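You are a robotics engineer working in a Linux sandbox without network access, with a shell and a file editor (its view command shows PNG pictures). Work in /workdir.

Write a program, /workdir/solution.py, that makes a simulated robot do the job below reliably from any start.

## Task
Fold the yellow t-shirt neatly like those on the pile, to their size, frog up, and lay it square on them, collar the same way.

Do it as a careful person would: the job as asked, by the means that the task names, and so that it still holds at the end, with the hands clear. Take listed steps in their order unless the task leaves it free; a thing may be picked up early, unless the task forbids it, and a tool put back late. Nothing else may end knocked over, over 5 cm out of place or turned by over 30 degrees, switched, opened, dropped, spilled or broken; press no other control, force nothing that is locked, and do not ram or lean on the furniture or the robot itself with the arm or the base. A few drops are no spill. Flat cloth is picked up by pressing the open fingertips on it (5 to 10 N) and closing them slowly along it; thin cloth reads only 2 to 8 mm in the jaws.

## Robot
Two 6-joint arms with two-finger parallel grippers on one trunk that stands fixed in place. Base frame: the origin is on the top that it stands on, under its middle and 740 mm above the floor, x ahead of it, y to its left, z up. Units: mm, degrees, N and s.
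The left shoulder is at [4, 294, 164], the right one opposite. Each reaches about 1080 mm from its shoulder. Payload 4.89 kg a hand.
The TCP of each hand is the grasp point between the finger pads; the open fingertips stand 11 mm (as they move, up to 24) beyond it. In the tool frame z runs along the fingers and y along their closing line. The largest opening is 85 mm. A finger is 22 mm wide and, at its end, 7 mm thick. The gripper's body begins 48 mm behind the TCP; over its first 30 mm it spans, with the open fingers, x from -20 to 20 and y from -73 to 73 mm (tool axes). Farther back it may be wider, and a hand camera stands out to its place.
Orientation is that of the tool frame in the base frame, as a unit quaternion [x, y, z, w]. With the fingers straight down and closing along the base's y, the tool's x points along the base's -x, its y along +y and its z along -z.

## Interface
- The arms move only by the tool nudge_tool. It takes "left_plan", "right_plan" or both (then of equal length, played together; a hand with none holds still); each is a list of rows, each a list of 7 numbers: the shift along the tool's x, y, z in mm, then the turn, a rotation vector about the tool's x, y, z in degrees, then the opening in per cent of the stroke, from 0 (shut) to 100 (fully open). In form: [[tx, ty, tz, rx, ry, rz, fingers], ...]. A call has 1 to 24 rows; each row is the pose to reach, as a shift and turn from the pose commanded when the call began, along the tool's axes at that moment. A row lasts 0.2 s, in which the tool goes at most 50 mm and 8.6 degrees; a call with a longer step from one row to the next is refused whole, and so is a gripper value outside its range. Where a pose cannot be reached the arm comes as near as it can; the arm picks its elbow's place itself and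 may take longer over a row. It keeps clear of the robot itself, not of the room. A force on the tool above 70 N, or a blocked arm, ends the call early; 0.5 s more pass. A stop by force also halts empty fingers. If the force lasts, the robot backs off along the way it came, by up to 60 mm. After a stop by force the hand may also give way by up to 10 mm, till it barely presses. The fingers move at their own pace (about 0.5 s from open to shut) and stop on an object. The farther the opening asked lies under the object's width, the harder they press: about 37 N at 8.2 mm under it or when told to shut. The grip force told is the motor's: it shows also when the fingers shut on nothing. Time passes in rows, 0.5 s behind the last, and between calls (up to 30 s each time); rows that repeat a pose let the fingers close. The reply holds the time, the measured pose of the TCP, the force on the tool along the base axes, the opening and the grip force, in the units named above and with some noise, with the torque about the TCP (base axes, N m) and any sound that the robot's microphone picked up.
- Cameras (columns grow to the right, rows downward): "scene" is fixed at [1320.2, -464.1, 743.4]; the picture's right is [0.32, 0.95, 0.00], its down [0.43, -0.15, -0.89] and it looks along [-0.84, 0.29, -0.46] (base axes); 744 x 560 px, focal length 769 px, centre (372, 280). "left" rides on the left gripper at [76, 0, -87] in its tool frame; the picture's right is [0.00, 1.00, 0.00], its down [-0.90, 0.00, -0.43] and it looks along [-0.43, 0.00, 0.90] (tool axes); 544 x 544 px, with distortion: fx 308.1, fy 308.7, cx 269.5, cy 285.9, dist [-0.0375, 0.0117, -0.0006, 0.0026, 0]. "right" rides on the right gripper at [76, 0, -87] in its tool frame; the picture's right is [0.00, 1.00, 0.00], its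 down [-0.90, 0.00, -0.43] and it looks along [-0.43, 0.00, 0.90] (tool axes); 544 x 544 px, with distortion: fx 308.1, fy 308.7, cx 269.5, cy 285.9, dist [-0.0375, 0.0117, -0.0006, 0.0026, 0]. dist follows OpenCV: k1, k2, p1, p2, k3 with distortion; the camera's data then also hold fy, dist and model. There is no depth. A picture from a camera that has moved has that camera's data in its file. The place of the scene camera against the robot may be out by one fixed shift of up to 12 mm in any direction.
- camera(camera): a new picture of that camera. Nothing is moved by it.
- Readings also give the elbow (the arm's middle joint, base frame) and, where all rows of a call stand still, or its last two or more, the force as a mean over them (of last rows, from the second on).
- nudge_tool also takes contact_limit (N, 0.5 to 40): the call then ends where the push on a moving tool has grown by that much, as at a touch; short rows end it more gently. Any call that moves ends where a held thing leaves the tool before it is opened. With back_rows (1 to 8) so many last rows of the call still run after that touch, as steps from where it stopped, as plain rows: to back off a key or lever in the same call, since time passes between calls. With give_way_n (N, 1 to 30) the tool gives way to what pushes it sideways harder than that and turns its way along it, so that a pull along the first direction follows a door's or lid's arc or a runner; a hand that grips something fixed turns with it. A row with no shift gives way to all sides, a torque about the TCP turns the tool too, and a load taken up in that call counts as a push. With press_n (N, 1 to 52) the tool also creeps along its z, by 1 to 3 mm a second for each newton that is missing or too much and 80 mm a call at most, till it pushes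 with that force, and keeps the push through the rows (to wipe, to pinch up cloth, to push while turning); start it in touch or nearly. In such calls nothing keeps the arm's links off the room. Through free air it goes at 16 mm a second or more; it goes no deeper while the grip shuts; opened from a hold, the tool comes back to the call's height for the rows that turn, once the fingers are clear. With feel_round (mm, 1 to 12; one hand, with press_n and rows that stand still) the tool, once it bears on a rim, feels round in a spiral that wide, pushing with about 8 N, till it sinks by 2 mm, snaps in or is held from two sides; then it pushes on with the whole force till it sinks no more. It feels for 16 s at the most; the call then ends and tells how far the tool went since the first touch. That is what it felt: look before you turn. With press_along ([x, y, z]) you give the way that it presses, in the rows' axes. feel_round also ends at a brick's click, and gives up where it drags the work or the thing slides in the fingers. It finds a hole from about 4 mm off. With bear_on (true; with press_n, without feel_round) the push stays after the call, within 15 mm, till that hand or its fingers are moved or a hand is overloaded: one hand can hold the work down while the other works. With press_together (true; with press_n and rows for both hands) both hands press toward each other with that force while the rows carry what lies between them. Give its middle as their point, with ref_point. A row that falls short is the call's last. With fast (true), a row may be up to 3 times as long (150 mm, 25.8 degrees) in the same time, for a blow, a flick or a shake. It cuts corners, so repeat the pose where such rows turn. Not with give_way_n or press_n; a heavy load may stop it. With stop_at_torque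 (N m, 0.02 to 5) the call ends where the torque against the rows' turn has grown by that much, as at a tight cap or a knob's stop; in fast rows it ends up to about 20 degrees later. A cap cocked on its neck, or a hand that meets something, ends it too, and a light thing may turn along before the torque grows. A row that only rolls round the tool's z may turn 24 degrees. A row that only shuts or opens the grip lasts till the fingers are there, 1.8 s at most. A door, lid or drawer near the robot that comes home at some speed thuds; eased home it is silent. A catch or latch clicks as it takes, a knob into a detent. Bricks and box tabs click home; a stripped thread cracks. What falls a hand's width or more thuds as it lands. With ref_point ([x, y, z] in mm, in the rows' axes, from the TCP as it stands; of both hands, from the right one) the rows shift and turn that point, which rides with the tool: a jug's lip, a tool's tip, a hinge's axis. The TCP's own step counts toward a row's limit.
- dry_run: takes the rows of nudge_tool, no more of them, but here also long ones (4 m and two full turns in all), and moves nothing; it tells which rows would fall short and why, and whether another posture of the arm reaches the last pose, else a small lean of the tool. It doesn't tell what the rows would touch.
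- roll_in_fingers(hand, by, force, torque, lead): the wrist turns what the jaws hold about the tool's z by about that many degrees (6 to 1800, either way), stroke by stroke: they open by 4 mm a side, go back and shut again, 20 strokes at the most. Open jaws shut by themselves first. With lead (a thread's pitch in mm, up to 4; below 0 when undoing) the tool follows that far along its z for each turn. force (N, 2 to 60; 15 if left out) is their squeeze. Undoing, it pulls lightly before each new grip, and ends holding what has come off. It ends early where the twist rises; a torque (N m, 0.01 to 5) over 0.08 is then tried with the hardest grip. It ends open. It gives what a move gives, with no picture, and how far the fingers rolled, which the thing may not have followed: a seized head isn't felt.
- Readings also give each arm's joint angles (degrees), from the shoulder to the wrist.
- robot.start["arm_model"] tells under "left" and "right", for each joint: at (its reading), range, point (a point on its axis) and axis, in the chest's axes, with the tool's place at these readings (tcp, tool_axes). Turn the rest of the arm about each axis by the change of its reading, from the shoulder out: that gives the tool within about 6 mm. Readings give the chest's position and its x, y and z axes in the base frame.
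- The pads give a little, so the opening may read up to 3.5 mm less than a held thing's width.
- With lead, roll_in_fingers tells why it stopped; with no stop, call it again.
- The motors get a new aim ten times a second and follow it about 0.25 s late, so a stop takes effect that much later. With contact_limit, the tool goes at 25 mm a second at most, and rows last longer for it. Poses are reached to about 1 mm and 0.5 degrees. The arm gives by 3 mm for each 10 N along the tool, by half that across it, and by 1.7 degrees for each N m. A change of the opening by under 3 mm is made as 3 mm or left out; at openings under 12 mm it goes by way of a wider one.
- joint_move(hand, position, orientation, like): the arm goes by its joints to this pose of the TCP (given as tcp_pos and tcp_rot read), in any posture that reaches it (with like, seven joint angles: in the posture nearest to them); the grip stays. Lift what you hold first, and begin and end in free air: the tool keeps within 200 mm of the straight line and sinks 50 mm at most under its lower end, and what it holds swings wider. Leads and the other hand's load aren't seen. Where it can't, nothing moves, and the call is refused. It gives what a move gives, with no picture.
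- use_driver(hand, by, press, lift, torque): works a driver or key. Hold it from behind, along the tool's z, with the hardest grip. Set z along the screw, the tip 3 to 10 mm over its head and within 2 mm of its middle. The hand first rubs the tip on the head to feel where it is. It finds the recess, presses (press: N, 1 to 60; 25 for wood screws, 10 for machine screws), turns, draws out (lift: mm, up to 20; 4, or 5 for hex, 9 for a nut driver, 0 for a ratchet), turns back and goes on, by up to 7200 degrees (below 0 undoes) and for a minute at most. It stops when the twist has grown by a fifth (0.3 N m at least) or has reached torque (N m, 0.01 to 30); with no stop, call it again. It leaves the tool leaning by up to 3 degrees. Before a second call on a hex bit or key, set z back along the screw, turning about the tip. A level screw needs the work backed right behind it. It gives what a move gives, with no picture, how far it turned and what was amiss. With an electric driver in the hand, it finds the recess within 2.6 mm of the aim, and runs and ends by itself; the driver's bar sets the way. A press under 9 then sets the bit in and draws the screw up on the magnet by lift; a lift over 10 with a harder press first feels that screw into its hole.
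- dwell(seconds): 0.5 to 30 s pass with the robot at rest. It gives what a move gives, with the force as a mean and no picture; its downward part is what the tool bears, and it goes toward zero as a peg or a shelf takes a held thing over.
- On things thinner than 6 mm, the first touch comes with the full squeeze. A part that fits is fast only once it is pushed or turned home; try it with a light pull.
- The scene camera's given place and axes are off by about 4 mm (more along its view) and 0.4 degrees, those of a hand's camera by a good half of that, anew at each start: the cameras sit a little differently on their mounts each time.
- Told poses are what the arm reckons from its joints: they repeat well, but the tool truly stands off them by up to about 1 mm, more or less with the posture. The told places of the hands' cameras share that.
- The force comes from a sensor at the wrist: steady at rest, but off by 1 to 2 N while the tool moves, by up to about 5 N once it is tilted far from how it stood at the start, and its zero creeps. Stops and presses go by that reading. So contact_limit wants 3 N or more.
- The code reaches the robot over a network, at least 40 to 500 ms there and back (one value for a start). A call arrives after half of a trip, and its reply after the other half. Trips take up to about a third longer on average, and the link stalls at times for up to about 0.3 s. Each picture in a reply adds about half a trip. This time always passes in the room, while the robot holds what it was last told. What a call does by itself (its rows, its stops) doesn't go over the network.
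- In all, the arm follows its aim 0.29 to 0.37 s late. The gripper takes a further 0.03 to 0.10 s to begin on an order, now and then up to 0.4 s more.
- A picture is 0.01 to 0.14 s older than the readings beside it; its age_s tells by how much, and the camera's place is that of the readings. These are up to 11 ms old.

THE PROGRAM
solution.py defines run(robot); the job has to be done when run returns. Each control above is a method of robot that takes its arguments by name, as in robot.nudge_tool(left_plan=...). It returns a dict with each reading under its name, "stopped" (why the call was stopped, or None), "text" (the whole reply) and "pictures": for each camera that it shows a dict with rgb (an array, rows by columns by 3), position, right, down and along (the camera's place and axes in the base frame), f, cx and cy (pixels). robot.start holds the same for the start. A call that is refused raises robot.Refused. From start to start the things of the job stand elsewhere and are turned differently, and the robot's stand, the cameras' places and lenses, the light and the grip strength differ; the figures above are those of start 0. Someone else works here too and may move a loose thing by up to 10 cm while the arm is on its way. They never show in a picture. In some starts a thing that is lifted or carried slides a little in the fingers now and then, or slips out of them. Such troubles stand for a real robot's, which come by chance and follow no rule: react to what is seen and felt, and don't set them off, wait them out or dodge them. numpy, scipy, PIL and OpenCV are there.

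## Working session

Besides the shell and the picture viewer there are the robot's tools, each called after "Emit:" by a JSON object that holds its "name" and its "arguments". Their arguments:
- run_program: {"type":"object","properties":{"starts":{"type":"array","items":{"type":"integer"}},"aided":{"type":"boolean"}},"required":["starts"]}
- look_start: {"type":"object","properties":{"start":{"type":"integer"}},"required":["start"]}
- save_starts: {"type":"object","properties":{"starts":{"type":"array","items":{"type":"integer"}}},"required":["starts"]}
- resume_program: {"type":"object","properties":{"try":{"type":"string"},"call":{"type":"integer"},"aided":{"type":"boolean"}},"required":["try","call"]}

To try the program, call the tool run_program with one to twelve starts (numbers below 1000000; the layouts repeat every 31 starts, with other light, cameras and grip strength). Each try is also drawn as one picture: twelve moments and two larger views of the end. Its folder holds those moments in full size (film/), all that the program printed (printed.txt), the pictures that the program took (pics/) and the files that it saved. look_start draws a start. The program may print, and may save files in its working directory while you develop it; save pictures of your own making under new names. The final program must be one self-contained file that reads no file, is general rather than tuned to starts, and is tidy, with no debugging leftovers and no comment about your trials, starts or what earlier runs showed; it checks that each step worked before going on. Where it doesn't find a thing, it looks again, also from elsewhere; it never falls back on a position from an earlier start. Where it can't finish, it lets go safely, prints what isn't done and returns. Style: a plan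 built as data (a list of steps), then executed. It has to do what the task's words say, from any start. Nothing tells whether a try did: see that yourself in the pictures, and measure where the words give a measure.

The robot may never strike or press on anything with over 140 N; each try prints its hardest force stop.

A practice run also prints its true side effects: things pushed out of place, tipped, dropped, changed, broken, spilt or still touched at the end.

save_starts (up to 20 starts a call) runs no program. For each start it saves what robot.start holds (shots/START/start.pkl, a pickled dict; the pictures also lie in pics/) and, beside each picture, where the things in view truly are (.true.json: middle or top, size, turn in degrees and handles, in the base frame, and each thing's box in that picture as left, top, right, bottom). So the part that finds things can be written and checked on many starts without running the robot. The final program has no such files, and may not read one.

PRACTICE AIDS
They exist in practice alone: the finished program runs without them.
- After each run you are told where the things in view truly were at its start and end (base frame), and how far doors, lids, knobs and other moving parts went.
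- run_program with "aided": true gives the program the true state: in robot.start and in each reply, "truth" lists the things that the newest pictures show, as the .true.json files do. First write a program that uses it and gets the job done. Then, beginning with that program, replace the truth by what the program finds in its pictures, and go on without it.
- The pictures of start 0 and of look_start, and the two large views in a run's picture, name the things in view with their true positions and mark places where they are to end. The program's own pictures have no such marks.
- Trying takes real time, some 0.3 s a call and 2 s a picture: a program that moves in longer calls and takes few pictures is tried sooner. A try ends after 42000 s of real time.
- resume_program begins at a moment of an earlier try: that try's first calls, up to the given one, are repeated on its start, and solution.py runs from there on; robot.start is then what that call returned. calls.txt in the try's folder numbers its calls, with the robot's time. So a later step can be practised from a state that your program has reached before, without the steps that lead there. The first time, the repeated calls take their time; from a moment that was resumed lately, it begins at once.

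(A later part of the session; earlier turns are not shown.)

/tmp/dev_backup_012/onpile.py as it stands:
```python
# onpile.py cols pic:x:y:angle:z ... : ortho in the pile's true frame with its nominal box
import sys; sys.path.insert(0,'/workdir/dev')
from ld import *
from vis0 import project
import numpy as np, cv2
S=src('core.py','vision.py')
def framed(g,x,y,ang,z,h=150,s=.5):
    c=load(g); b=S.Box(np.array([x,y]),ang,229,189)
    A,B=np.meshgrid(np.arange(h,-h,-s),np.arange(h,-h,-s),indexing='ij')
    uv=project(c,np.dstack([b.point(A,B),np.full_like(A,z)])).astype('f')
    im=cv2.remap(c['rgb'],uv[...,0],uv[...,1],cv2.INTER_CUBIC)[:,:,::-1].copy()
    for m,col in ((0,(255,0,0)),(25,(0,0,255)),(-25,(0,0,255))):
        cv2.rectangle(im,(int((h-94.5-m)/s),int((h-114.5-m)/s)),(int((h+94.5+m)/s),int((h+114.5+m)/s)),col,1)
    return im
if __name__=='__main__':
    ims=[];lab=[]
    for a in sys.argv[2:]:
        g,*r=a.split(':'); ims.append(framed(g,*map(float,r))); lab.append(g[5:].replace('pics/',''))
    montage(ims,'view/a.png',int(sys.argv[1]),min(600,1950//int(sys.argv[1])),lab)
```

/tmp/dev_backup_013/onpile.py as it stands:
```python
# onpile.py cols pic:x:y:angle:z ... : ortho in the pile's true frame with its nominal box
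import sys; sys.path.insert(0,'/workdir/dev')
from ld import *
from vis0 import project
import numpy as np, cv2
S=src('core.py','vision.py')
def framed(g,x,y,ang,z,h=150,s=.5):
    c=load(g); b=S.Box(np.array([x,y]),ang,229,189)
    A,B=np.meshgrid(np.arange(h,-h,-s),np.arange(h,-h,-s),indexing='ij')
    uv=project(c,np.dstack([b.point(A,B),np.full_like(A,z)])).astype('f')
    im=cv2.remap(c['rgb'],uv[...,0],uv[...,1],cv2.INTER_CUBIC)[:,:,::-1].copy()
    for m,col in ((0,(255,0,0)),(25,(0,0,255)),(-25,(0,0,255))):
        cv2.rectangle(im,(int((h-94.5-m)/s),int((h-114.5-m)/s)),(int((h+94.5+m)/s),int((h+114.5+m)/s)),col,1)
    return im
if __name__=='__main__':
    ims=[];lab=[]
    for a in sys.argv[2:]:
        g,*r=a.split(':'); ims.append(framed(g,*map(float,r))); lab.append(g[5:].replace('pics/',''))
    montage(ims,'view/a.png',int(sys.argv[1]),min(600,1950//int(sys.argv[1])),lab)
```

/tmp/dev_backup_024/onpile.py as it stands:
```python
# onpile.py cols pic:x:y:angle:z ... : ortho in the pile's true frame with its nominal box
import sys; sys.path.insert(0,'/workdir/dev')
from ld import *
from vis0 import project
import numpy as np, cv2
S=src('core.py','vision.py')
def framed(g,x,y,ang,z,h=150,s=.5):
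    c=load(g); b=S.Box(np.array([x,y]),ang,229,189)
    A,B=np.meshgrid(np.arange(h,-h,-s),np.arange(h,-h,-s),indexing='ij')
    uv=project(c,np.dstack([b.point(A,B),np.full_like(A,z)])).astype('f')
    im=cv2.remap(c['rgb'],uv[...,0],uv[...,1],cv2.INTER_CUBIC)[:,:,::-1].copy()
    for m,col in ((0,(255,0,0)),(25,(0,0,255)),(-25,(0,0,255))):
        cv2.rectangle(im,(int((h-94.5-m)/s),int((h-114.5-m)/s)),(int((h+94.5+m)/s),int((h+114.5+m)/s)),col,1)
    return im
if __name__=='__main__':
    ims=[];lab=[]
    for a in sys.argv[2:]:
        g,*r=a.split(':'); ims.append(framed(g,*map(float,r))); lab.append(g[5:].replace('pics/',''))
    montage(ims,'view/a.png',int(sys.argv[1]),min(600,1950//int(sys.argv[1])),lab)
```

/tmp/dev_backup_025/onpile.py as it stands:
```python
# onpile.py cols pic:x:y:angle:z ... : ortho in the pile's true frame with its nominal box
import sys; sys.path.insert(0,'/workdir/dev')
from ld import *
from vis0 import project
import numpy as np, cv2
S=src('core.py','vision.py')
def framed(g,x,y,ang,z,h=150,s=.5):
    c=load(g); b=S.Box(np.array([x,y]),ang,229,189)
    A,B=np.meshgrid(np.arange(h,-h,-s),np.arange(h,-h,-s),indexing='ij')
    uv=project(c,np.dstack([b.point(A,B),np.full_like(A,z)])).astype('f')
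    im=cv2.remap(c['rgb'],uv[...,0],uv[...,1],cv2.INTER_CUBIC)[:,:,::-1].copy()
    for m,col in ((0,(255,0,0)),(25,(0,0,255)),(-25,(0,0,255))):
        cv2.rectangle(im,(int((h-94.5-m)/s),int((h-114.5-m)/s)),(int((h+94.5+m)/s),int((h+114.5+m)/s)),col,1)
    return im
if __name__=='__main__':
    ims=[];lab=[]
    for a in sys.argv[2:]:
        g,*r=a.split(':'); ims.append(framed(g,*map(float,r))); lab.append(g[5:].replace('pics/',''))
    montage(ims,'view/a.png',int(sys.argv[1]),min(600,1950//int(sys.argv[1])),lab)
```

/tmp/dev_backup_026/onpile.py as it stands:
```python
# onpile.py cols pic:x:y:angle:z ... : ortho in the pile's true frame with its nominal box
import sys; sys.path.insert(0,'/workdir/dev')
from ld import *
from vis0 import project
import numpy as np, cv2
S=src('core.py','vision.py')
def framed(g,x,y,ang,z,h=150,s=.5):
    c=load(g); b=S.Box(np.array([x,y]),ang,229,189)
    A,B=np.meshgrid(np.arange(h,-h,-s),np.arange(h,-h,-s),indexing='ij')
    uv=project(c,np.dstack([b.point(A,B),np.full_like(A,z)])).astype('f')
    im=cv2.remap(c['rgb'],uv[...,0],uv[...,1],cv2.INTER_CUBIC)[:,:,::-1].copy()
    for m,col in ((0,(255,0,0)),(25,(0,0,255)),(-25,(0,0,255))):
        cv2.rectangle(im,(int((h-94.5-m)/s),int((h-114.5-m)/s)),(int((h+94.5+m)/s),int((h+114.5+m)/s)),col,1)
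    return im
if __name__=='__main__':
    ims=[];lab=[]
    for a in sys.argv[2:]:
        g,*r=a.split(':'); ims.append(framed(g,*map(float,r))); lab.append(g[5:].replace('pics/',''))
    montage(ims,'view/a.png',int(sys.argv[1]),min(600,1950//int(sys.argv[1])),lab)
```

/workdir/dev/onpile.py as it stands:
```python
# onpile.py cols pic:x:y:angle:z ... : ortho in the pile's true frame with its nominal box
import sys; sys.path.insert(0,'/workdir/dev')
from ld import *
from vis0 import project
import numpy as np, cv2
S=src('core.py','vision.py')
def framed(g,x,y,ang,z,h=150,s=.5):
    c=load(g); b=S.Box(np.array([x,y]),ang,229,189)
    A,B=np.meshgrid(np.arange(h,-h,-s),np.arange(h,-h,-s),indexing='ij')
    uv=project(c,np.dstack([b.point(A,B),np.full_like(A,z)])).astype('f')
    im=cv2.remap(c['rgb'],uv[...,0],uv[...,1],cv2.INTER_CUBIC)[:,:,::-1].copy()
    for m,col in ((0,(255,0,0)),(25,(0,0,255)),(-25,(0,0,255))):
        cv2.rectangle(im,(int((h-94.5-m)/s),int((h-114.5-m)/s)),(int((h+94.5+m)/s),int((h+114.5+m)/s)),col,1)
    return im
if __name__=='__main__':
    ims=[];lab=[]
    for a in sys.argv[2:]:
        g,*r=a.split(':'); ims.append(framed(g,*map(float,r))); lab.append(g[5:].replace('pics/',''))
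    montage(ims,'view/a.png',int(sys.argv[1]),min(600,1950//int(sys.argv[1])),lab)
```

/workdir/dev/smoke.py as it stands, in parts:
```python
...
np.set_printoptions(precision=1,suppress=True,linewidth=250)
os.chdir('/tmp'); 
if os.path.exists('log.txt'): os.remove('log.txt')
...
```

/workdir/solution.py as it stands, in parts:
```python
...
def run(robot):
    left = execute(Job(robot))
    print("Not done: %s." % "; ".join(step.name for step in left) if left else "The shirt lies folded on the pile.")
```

Emit:
{"name": "run_program", "arguments": {"starts": [240,241,242,244,245,246,247,248,249,250,264,265]}}

```text
start 240: the program ran to its end; ended at 217 s after 86 calls; force stops 0; side effects: none; picture: runs/026_start240/film.png
truly, at the start (base frame, mm): yellow t-shirt middle [414.0, -135.0, 26.0], its own corners (two of the hem, then the upper outer ends) [[396.0, -130.0, 1.0], [436.0, -184.0, 1.0], [461.0, -217.0, 5.0], [341.0, -68.0, 1.0]], the middle of its top edge [426.0, -249.0, 1.0], 24% lying open; empty portion cup middle [534.0, -584.0, 15.0], turned 90.0 degrees; empty portion cup middle [590.0, -610.0, 15.0], turned 90.0 degrees; folded yellow t-shirt middle [294.0, 189.0, 31.0], turned 94.0 degrees; folded yellow t-shirt middle [292.0, 195.0, 10.0], turned 91.0 degrees; empty portion cup middle [450.0, -616.0, 15.0], turned 90.0 degrees; empty baking case middle [580.0, -720.0, 15.0], turned 90.0 degrees; empty baking case middle [488.0, -706.0, 15.0], turned 90.0 degrees
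truly, at the end (base frame, mm): yellow t-shirt middle [305.0, 190.0, 55.0], its own corners (two of the hem, then the upper outer ends) [[224.0, 118.0, 47.0], [249.0, 231.0, 50.0], [306.0, 169.0, 63.0], [280.0, 173.0, 47.0]], the middle of its top edge [188.0, 191.0, 43.0], 28% lying open; folded yellow t-shirt middle [294.0, 189.0, 31.0], turned 94.0 degrees; folded yellow t-shirt middle [292.0, 195.0, 10.0], turned 91.0 degrees
The shirt lies folded on the pile.

start 241: the program ran to its end; ended at 427 s after 179 calls; force stops 0; side effects: none; picture: runs/026_start241/film.png
truly, at the start (base frame, mm): yellow t-shirt middle [213.0, 144.0, 26.0], its own corners (two of the hem, then the upper outer ends) [[230.0, 138.0, 1.0], [195.0, 195.0, 1.0], [173.0, 230.0, 5.0], [280.0, 72.0, 1.0]], the middle of its top edge [210.0, 259.0, 1.0], 24% lying open; lid middle [590.0, 645.0, 66.0], turned -90.0 degrees; take-home box middle [590.0, 645.0, 34.0], turned -90.0 degrees; sprinkle dish middle [280.0, 620.0, 23.0], turned -90.0 degrees; side plate middle [370.0, 760.0, 10.0], turned -90.0 degrees; teaspoon middle [566.0, 793.0, 7.0], turned -4.0 degrees; empty baking case middle [204.0, 732.0, 15.0], turned -90.0 degrees; empty portion cup middle [150.0, 616.0, 15.0], turned -90.0 degrees
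truly, at the end (base frame, mm): yellow t-shirt middle [247.0, -270.0, 55.0], its own corners (two of the hem, then the upper outer ends) [[343.0, -232.0, 56.0], [345.0, -279.0, 53.0], [242.0, -253.0, 63.0], [235.0, -253.0, 46.0]], the middle of its top edge [354.0, -261.0, 52.0], 26% lying open; folded yellow t-shirt middle [259.0, -267.0, 31.0], turned -82.0 degrees; folded yellow t-shirt middle [261.0, -270.0, 10.0], turned -85.0 degrees
The shirt lies folded on the pile.

start 242: the program ran to its end; ended at 209 s after 88 calls; force stops 0; side effects: none; picture: runs/026_start242/film.png
truly, at the start (base frame, mm): yellow t-shirt middle [376.0, -158.0, 26.0], its own corners (two of the hem, then the upper outer ends) [[357.0, -154.0, 1.0], [399.0, -206.0, 1.0], [426.0, -239.0, 5.0], [300.0, -94.0, 1.0]], the middle of its top edge [392.0, -272.0, 1.0], 24% lying open; empty portion cup middle [534.0, -584.0, 15.0], turned 90.0 degrees; empty portion cup middle [450.0, -616.0, 15.0], turned 90.0 degrees; empty portion cup middle [590.0, -610.0, 15.0], turned 90.0 degrees; sprinkle dish middle [320.0, -620.0, 23.0], turned 90.0 degrees; folded yellow t-shirt middle [398.0, 250.0, 31.0], turned 85.0 degrees; folded yellow t-shirt middle [401.0, 263.0, 10.0], turned 82.0 degrees; empty baking case middle [488.0, -706.0, 15.0], turned 90.0 degrees; empty baking case middle [580.0, -720.0, 15.0], turned 90.0 degrees; empty baking case middle [396.0, -732.0, 15.0], turned 90.0 degrees
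truly, at the end (base frame, mm): yellow t-shirt middle [406.0, 248.0, 55.0], its own corners (two of the hem, then the upper outer ends) [[312.0, 218.0, 56.0], [331.0, 286.0, 51.0], [396.0, 210.0, 57.0], [405.0, 232.0, 47.0]], the middle of its top edge [299.0, 262.0, 47.0], 26% lying open; folded yellow t-shirt middle [400.0, 252.0, 31.0], turned 89.0 degrees; folded yellow t-shirt middle [401.0, 263.0, 10.0], turned 85.0 degrees
The shirt lies folded on the pile.

start 244: the program ran to its end; ended at 208 s after 87 calls; force stops 0; side effects: none; picture: runs/026_start244/film.png
truly, at the start (base frame, mm): yellow t-shirt middle [417.0, -71.0, 26.0], its own corners (two of the hem, then the upper outer ends) [[401.0, -59.0, 1.0], [418.0, -124.0, 1.0], [429.0, -165.0, 5.0], [374.0, 19.0, 1.0]], the middle of its top edge [385.0, -181.0, 1.0], 24% lying open; folded yellow t-shirt middle [417.0, 209.0, 31.0], turned 77.0 degrees; empty portion cup middle [584.0, -584.0, 15.0], turned 90.0 degrees; folded yellow t-shirt middle [421.0, 219.0, 10.0], turned 74.0 degrees; empty portion cup middle [500.0, -616.0, 15.0], turned 90.0 degrees; empty portion cup middle [640.0, -610.0, 15.0], turned 90.0 degrees; empty baking case middle [538.0, -706.0, 15.0], turned 90.0 degrees; sprinkle dish middle [370.0, -620.0, 23.0], turned 90.0 degrees; empty baking case middle [630.0, -720.0, 15.0], turned 90.0 degrees; empty baking case middle [446.0, -732.0, 15.0], turned 90.0 degrees
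truly, at the end (base frame, mm): yellow t-shirt middle [442.0, 203.0, 57.0], its own corners (two of the hem, then the upper outer ends) [[367.0, 202.0, 51.0], [350.0, 242.0, 54.0], [442.0, 189.0, 56.0], [471.0, 148.0, 66.0]], the middle of its top edge [335.0, 237.0, 48.0], 25% lying open; folded yellow t-shirt middle [421.0, 209.0, 31.0], turned 84.0 degrees; folded yellow t-shirt middle [424.0, 223.0, 10.0], turned 81.0 degrees
The shirt lies folded on the pile.

start 245: the program ran to its end; ended at 481 s after 206 calls; force stops 0; side effects: none; picture: runs/026_start245/film.png
truly, at the start (base frame, mm): yellow t-shirt middle [441.0, -152.0, 26.0], its own corners (two of the hem, then the upper outer ends) [[424.0, -145.0, 1.0], [456.0, -204.0, 1.0], [476.0, -241.0, 5.0], [378.0, -76.0, 1.0]], the middle of its top edge [437.0, -267.0, 1.0], 24% lying open; empty portion cup middle [584.0, -584.0, 15.0], turned 90.0 degrees; empty portion cup middle [640.0, -610.0, 15.0], turned 90.0 degrees; empty portion cup middle [500.0, -616.0, 15.0], turned 90.0 degrees; empty baking case middle [538.0, -706.0, 15.0], turned 90.0 degrees; folded yellow t-shirt middle [435.0, 227.0, 31.0], turned 73.0 degrees; empty baking case middle [630.0, -720.0, 15.0], turned 90.0 degrees; folded yellow t-shirt middle [440.0, 234.0, 10.0], turned 70.0 degrees; sprinkle dish middle [370.0, -620.0, 23.0], turned 90.0 degrees; empty baking case middle [446.0, -732.0, 15.0], turned 90.0 degrees
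truly, at the end (base frame, mm): yellow t-shirt middle [462.0, 229.0, 57.0], its own corners (two of the hem, then the upper outer ends) [[368.0, 221.0, 50.0], [395.0, 251.0, 50.0], [454.0, 314.0, 45.0], [463.0, 223.0, 50.0]], the middle of its top edge [358.0, 235.0, 47.0], 25% lying open; folded yellow t-shirt middle [451.0, 222.0, 31.0], turned 88.0 degrees; folded yellow t-shirt middle [453.0, 232.0, 10.0], turned 84.0 degrees
The shirt lies folded on the pile.

start 246: the program ran to its end; ended at 238 s after 96 calls; force stops 0; side effects: none; picture: runs/026_start246/film.png
truly, at the start (base frame, mm): yellow t-shirt middle [239.0, 140.0, 26.0], its own corners (two of the hem, then the upper outer ends) [[255.0, 130.0, 1.0], [233.0, 193.0, 1.0], [220.0, 233.0, 5.0], [288.0, 54.0, 1.0]], the middle of its top edge [263.0, 252.0, 1.0], 23% lying open; lid middle [590.0, 645.0, 66.0], turned -90.0 degrees; folded yellow t-shirt middle [281.0, -239.0, 31.0], turned -93.0 degrees; take-home box middle [590.0, 645.0, 34.0], turned -90.0 degrees; sprinkle dish middle [280.0, 620.0, 23.0], turned -90.0 degrees; folded yellow t-shirt middle [279.0, -251.0, 10.0], turned -96.0 degrees
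truly, at the end (base frame, mm): yellow t-shirt middle [264.0, -246.0, 55.0], its own corners (two of the hem, then the upper outer ends) [[335.0, -216.0, 51.0], [349.0, -309.0, 49.0], [311.0, -312.0, 52.0], [299.0, -229.0, 58.0]], the middle of its top edge [373.0, -246.0, 44.0], 27% lying open; folded yellow t-shirt middle [281.0, -239.0, 31.0], turned -93.0 degrees; folded yellow t-shirt middle [279.0, -251.0, 10.0], turned -96.0 degrees
The shirt lies folded on the pile.

start 247: the program ran to its end; ended at 478 s after 186 calls; force stops 0; side effects: none; picture: runs/026_start247/film.png
truly, at the start (base frame, mm): yellow t-shirt middle [231.0, 51.0, 26.0], its own corners (two of the hem, then the upper outer ends) [[245.0, 39.0, 1.0], [234.0, 105.0, 1.0], [227.0, 146.0, 5.0], [265.0, -41.0, 1.0]], the middle of its top edge [273.0, 159.0, 1.0], 24% lying open; lid middle [590.0, 645.0, 66.0], turned -90.0 degrees; teaspoon middle [566.0, 793.0, 7.0], turned -4.0 degrees; sprinkle dish middle [280.0, 620.0, 23.0], turned -90.0 degrees
truly, at the end (base frame, mm): yellow t-shirt middle [278.0, -317.0, 56.0], its own corners (two of the hem, then the upper outer ends) [[329.0, -237.0, 49.0], [368.0, -362.0, 58.0], [324.0, -339.0, 47.0], [296.0, -283.0, 46.0]], the middle of its top edge [370.0, -283.0, 46.0], 26% lying open; folded yellow t-shirt middle [279.0, -314.0, 31.0], turned -69.0 degrees; folded yellow t-shirt middle [282.0, -321.0, 10.0], turned -72.0 degrees
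The shirt lies folded on the pile.

start 248: the program ran to its end; ended at 211 s after 89 calls; force stops 0; side effects: none; picture: runs/026_start248/film.png
truly, at the start (base frame, mm): yellow t-shirt middle [414.0, -74.0, 26.0], its own corners (two of the hem, then the upper outer ends) [[395.0, -73.0, 1.0], [445.0, -117.0, 1.0], [477.0, -145.0, 5.0], [329.0, -24.0, 1.0]], the middle of its top edge [450.0, -183.0, 1.0], 24% lying open; empty portion cup middle [534.0, -584.0, 15.0], turned 90.0 degrees; empty portion cup middle [450.0, -616.0, 15.0], turned 90.0 degrees; empty portion cup middle [590.0, -610.0, 15.0], turned 90.0 degrees; sprinkle dish middle [320.0, -620.0, 23.0], turned 90.0 degrees; empty baking case middle [488.0, -706.0, 15.0], turned 90.0 degrees
truly, at the end (base frame, mm): yellow t-shirt middle [313.0, 297.0, 56.0], its own corners (two of the hem, then the upper outer ends) [[278.0, 245.0, 50.0], [226.0, 268.0, 54.0], [330.0, 253.0, 65.0], [321.0, 302.0, 57.0]], the middle of its top edge [223.0, 245.0, 43.0], 26% lying open; folded yellow t-shirt middle [299.0, 287.0, 31.0], turned 125.0 degrees; folded yellow t-shirt middle [297.0, 298.0, 10.0], turned 122.0 degrees
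The shirt lies folded on the pile.

start 249: the program ran to its end; ended at 283 s after 123 calls; force stops 0; side effects: none; picture: runs/026_start249/film.png
truly, at the start (base frame, mm): yellow t-shirt middle [229.0, 80.0, 26.0], its own corners (two of the hem, then the upper outer ends) [[245.0, 68.0, 1.0], [228.0, 133.0, 1.0], [217.0, 174.0, 5.0], [272.0, -10.0, 1.0]], the middle of its top edge [261.0, 190.0, 1.0], 24% lying open; lid middle [590.0, 645.0, 66.0], turned -90.0 degrees; take-home box middle [590.0, 645.0, 34.0], turned -90.0 degrees; sprinkle dish middle [280.0, 620.0, 23.0], turned -90.0 degrees; side plate middle [370.0, 760.0, 10.0], turned -90.0 degrees; teaspoon middle [566.0, 793.0, 7.0], turned -4.0 degrees; empty portion cup middle [150.0, 616.0, 15.0], turned -90.0 degrees; empty baking case middle [204.0, 732.0, 15.0], turned -90.0 degrees
truly, at the end (base frame, mm): yellow t-shirt middle [153.0, -200.0, 55.0], its own corners (two of the hem, then the upper outer ends) [[234.0, -158.0, 53.0], [222.0, -219.0, 50.0], [204.0, -197.0, 52.0], [135.0, -211.0, 46.0]], the middle of its top edge [268.0, -169.0, 43.0], 28% lying open; folded yellow t-shirt middle [163.0, -188.0, 31.0], turned -90.0 degrees
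The shirt lies folded on the pile.

start 250: the program ran to its end; ended at 429 s after 176 calls; force stops 0; side effects: none; picture: runs/026_start250/film.png
truly, at the start (base frame, mm): yellow t-shirt middle [210.0, 71.0, 26.0], its own corners (two of the hem, then the upper outer ends) [[228.0, 67.0, 1.0], [186.0, 119.0, 1.0], [159.0, 152.0, 5.0], [285.0, 8.0, 1.0]], the middle of its top edge [193.0, 185.0, 1.0], 24% lying open; lid middle [590.0, 645.0, 66.0], turned -90.0 degrees; sprinkle dish middle [280.0, 620.0, 23.0], turned -90.0 degrees; take-home box middle [590.0, 645.0, 34.0], turned -90.0 degrees
truly, at the end (base frame, mm): yellow t-shirt middle [312.0, -332.0, 56.0], its own corners (two of the hem, then the upper outer ends) [[392.0, -345.0, 56.0], [402.0, -379.0, 53.0], [341.0, -305.0, 62.0], [318.0, -327.0, 51.0]], the middle of its top edge [413.0, -345.0, 50.0], 24% lying open; folded yellow t-shirt middle [317.0, -333.0, 31.0], turned -109.0 degrees; folded yellow t-shirt middle [312.0, -338.0, 10.0], turned -111.0 degrees
The shirt lies folded on the pile.

start 264: the program ran to its end; ended at 634 s after 251 calls; force stops 0; side effects: none; picture: runs/026_start264/film.png
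truly, at the start (base frame, mm): yellow t-shirt middle [223.0, 47.0, 26.0], its own corners (two of the hem, then the upper outer ends) [[240.0, 37.0, 1.0], [216.0, 100.0, 1.0], [201.0, 139.0, 5.0], [275.0, -37.0, 1.0]], the middle of its top edge [244.0, 160.0, 1.0], 24% lying open; lid middle [590.0, 645.0, 66.0], turned -90.0 degrees; take-home box middle [590.0, 645.0, 34.0], turned -90.0 degrees; sprinkle dish middle [280.0, 620.0, 23.0], turned -90.0 degrees; side plate middle [370.0, 760.0, 10.0], turned -90.0 degrees; folded yellow t-shirt middle [216.0, -214.0, 31.0], turned -113.0 degrees; empty portion cup middle [150.0, 616.0, 15.0], turned -90.0 degrees; folded yellow t-shirt middle [210.0, -216.0, 10.0], turned -115.0 degrees
truly, at the end (base frame, mm): yellow t-shirt middle [206.0, -212.0, 56.0], its own corners (two of the hem, then the upper outer ends) [[298.0, -195.0, 54.0], [253.0, -260.0, 51.0], [234.0, -174.0, 63.0], [217.0, -246.0, 49.0]], the middle of its top edge [300.0, -263.0, 45.0], 27% lying open; folded yellow t-shirt middle [216.0, -214.0, 31.0], turned -113.0 degrees; folded yellow t-shirt middle [210.0, -216.0, 10.0], turned -115.0 degrees
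The shirt lies folded on the pile.

start 265: the program ran to its end; ended at 196 s after 85 calls; force stops 0; side effects: none; picture: runs/026_start265/film.png
truly, at the start (base frame, mm): yellow t-shirt middle [226.0, 77.0, 26.0], its own corners (two of the hem, then the upper outer ends) [[245.0, 77.0, 1.0], [191.0, 118.0, 1.0], [158.0, 143.0, 5.0], [315.0, 34.0, 1.0]], the middle of its top edge [182.0, 183.0, 1.0], 24% lying open; lid middle [590.0, 645.0, 66.0], turned -90.0 degrees; folded yellow t-shirt middle [271.0, -212.0, 31.0], turned -77.0 degrees; take-home box middle [590.0, 645.0, 34.0], turned -90.0 degrees; folded yellow t-shirt middle [273.0, -214.0, 10.0], turned -79.0 degrees; sprinkle dish middle [280.0, 620.0, 23.0], turned -90.0 degrees
truly, at the end (base frame, mm): yellow t-shirt middle [260.0, -214.0, 58.0], its own corners (two of the hem, then the upper outer ends) [[321.0, -165.0, 55.0], [343.0, -243.0, 54.0], [302.0, -249.0, 52.0], [249.0, -198.0, 58.0]], the middle of its top edge [364.0, -191.0, 44.0], 24% lying open; folded yellow t-shirt middle [271.0, -212.0, 31.0], turned -77.0 degrees; folded yellow t-shirt middle [273.0, -214.0, 10.0], turned -79.0 degrees
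The shirt lies folded on the pile.
```

```bash
cd /workdir; cmp solution.py dev/final_026.py && echo same; cat > /tmp/ends26.py <<'EOF'
import glob,numpy as np,subprocess,sys
E={240:((305,190),(188,191,43),(294,189,94)),241:((247,-270),(354,-261,52),(259,-267,-82)),242:((406,248),(299,262,47),(400,252,89)),
244:((442,203),(335,237,48),(421,209,84)),245:((462,229),(358,235,47),(451,222,88)),246:((264,-246),(373,-246,44),(281,-239,-93)),
247:((278,-317),(370,-283,46),(279,-314,-69)),248:((313,297),(223,245,43),(299,287,125)),249:((153,-200),(268,-169,43),(163,-188,-90)),
250:((312,-332),(413,-345,50),(317,-333,-109)),264:((206,-212),(300,-263,45),(216,-214,-113)),265:((260,-214),(364,-191,44),(271,-212,-77))}
args=[]
for s,(m,n,p) in E.items():
    a=np.radians(p[2]+90); R=np.array([[np.cos(a),np.sin(a)],[-np.sin(a),np.cos(a)]])
    M=(np.array(m)-p[:2])@R.T; N=(np.array(n[:2])-p[:2])@R.T
    print(s,'middle',M.round(),'neck',N.round(),n[2],'angle %.1f'%np.degrees(np.arctan2(*(N-M)[::-1])))
    far='left' if p[1]>0 else 'right'
    g=sorted(glob.glob(f'runs/026_start{s}/pics/*_{far}.png'))[-1]
    args.append(f'{g}:{p[0]}:{p[1]}:{p[2]+90}:52')
subprocess.run(['python3','dev/onpile.py','4']+args)
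EOF
python3 /tmp/ends26.py
```

```text
same
240 middle [-11.  -0.] neck [106.  -9.] 43 angle -4.5
241 middle [-12.  -1.] neck [95. -7.] 52 angle -3.2
242 middle [-6.  4.] neck [101.  -8.] 47 angle -6.5
244 middle [-22.   4.] neck [ 88. -19.] 48 angle -11.6
245 middle [-11.  -7.] neck [ 93. -10.] 47 angle -1.3
246 middle [-17.  -8.] neck [92. -2.] 44 angle 3.0
247 middle [-2. -2.] neck [96. -4.] 46 angle -0.7
248 middle [-17.  -0.] neck [86. -9.] 43 angle -5.0
249 middle [-10. -12.] neck [105.  19.] 43 angle 15.1
250 middle [-5. -1.] neck [95. 20.] 50 angle 11.7
264 middle [-10.  -2.] neck [ 96. -12.] 45 angle -5.5
265 middle [-11.   1.] neck [95. -0.] 44 angle -0.5
```

View /workdir/view/a.png

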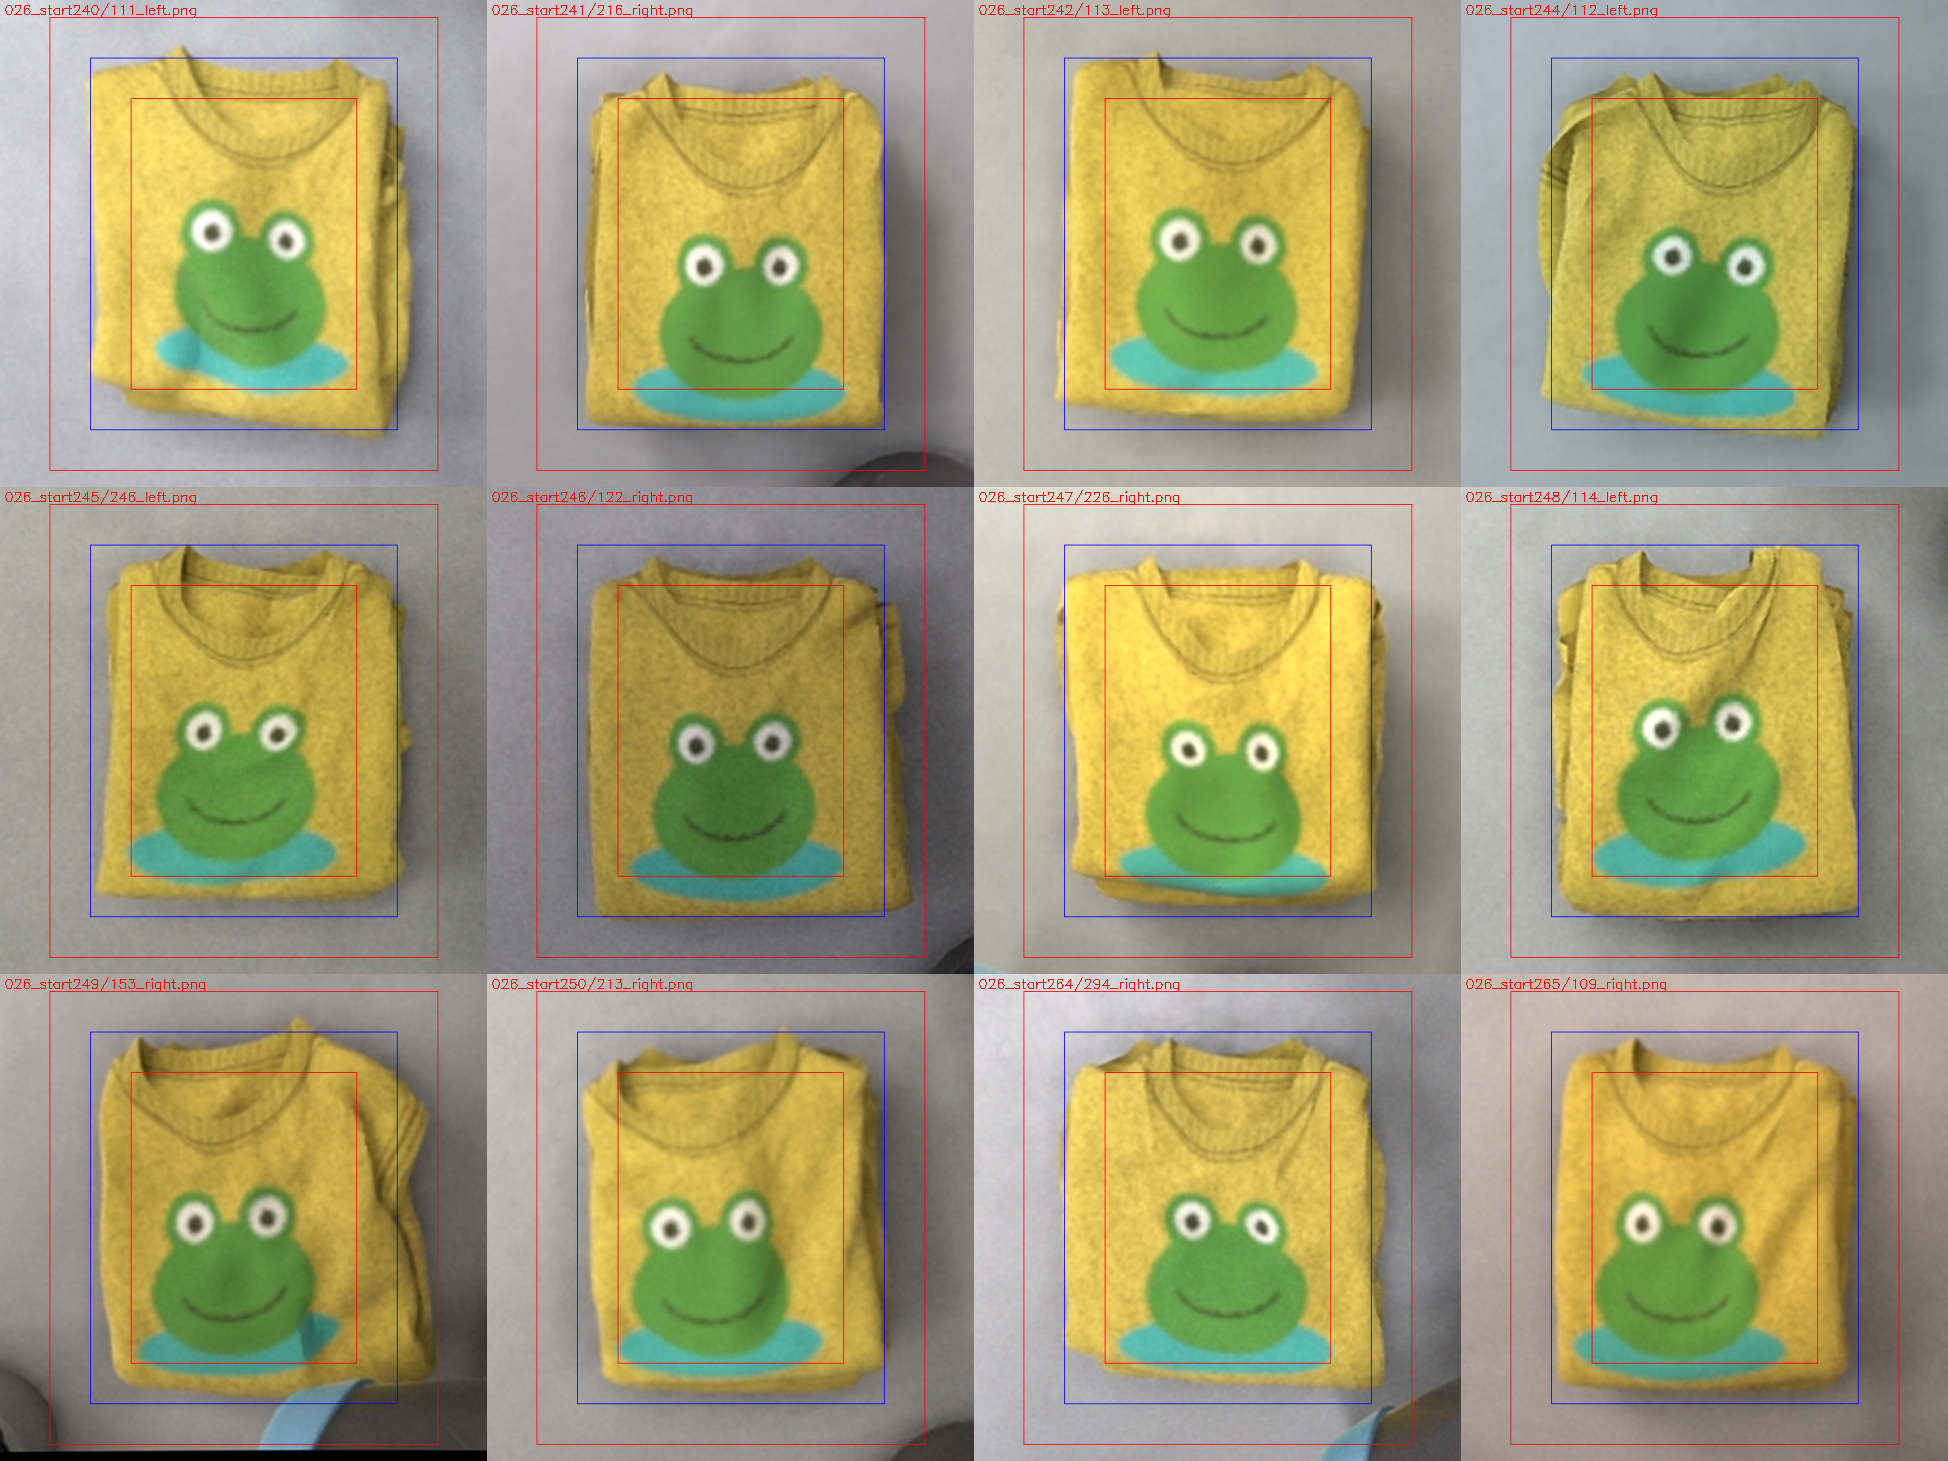

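```bash
cd /workdir; rp(){ s=$1; sed "s#os.chdir('/tmp')#os.makedirs('/tmp/rp$s',exist_ok=True); os.chdir('/tmp/rp$s')#" dev/smoke.py > /tmp/smoke$s.py; timeout 250 python3 /tmp/smoke$s.py 026_start$s core.py vision.py handle.py job.py plan.py devwrap.py main_plain.py > /tmp/rp$s.out 2>&1; cp /tmp/rp$s/log.txt runs/026_start$s/log.txt; echo $s $(tail -2 /tmp/rp$s.out | cut -c1-60) $(grep -h 'MOVE\|FAILED\|setback' /tmp/rp$s/log.txt | head -40 | sed 's/MOVE //' | cut -c1-40 | tr '\n' ','); }; (for s in 249 245 241 240 242 244; do rp $s; done) > /tmp/a.txt & (for s in 250 264 247 246 248 265; do rp $s; done) > /tmp/b.txt; wait; cat /tmp/a.txt /tmp/b.txt; python3 dev/seq.py 8 runs/026_start249 runs/026_start250 runs/026_start245
```

```text
249 The shirt lies folded on the pile. cpu 32.17053349 one,ends,turn,shoulders,hem,
245 The shirt lies folded on the pile. cpu 45.684718821000004 one,ends,sleeves,hem,FAILED fold the hem up to the shoulders ,one,ends,sleeves,sleeves,one,ends,hem,one,ends,hem,
241 The shirt lies folded on the pile. cpu 42.313610438 one,ends,turn,shoulders,hem,sleeves,hem,hem,shoulders,one,ends,sleeves,hem,
240 The shirt lies folded on the pile. cpu 17.92704286 one,ends,sleeves,hem,
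242 The shirt lies folded on the pile. cpu 18.056505839 one,ends,sleeves,hem,
244 The shirt lies folded on the pile. cpu 17.257805465 one,ends,sleeves,hem,
250 The shirt lies folded on the pile. cpu 54.126850989999994 one,ends,turn,shoulders,hem,sleeves,hem,hem,shoulders,one,ends,sleeves,hem,
264 ^^^^^^^^^^^ AssertionError one,ends,turn,shoulders,hem,FAILED smooth and square it on the pile ,off,one,ends,sleeves,hem,hem,shoulders,hem,FAILED fold in the second side 459.60000,one,one,
247 ^^^^^^^^^^^ AssertionError one,ends,sleeves,hem,FAILED turn the shirt over onto the pile,off,one,ends,sleeves,hem,FAILED turn the shirt over onto the pile,off,
246 The shirt lies folded on the pile. cpu 21.027387859 one,ends,turn,shoulders,hem,
248 The shirt lies folded on the pile. cpu 18.093474936 one,ends,sleeves,hem,
265 The shirt lies folded on the pile. cpu 18.908508682 one,ends,sleeves,hem,
```

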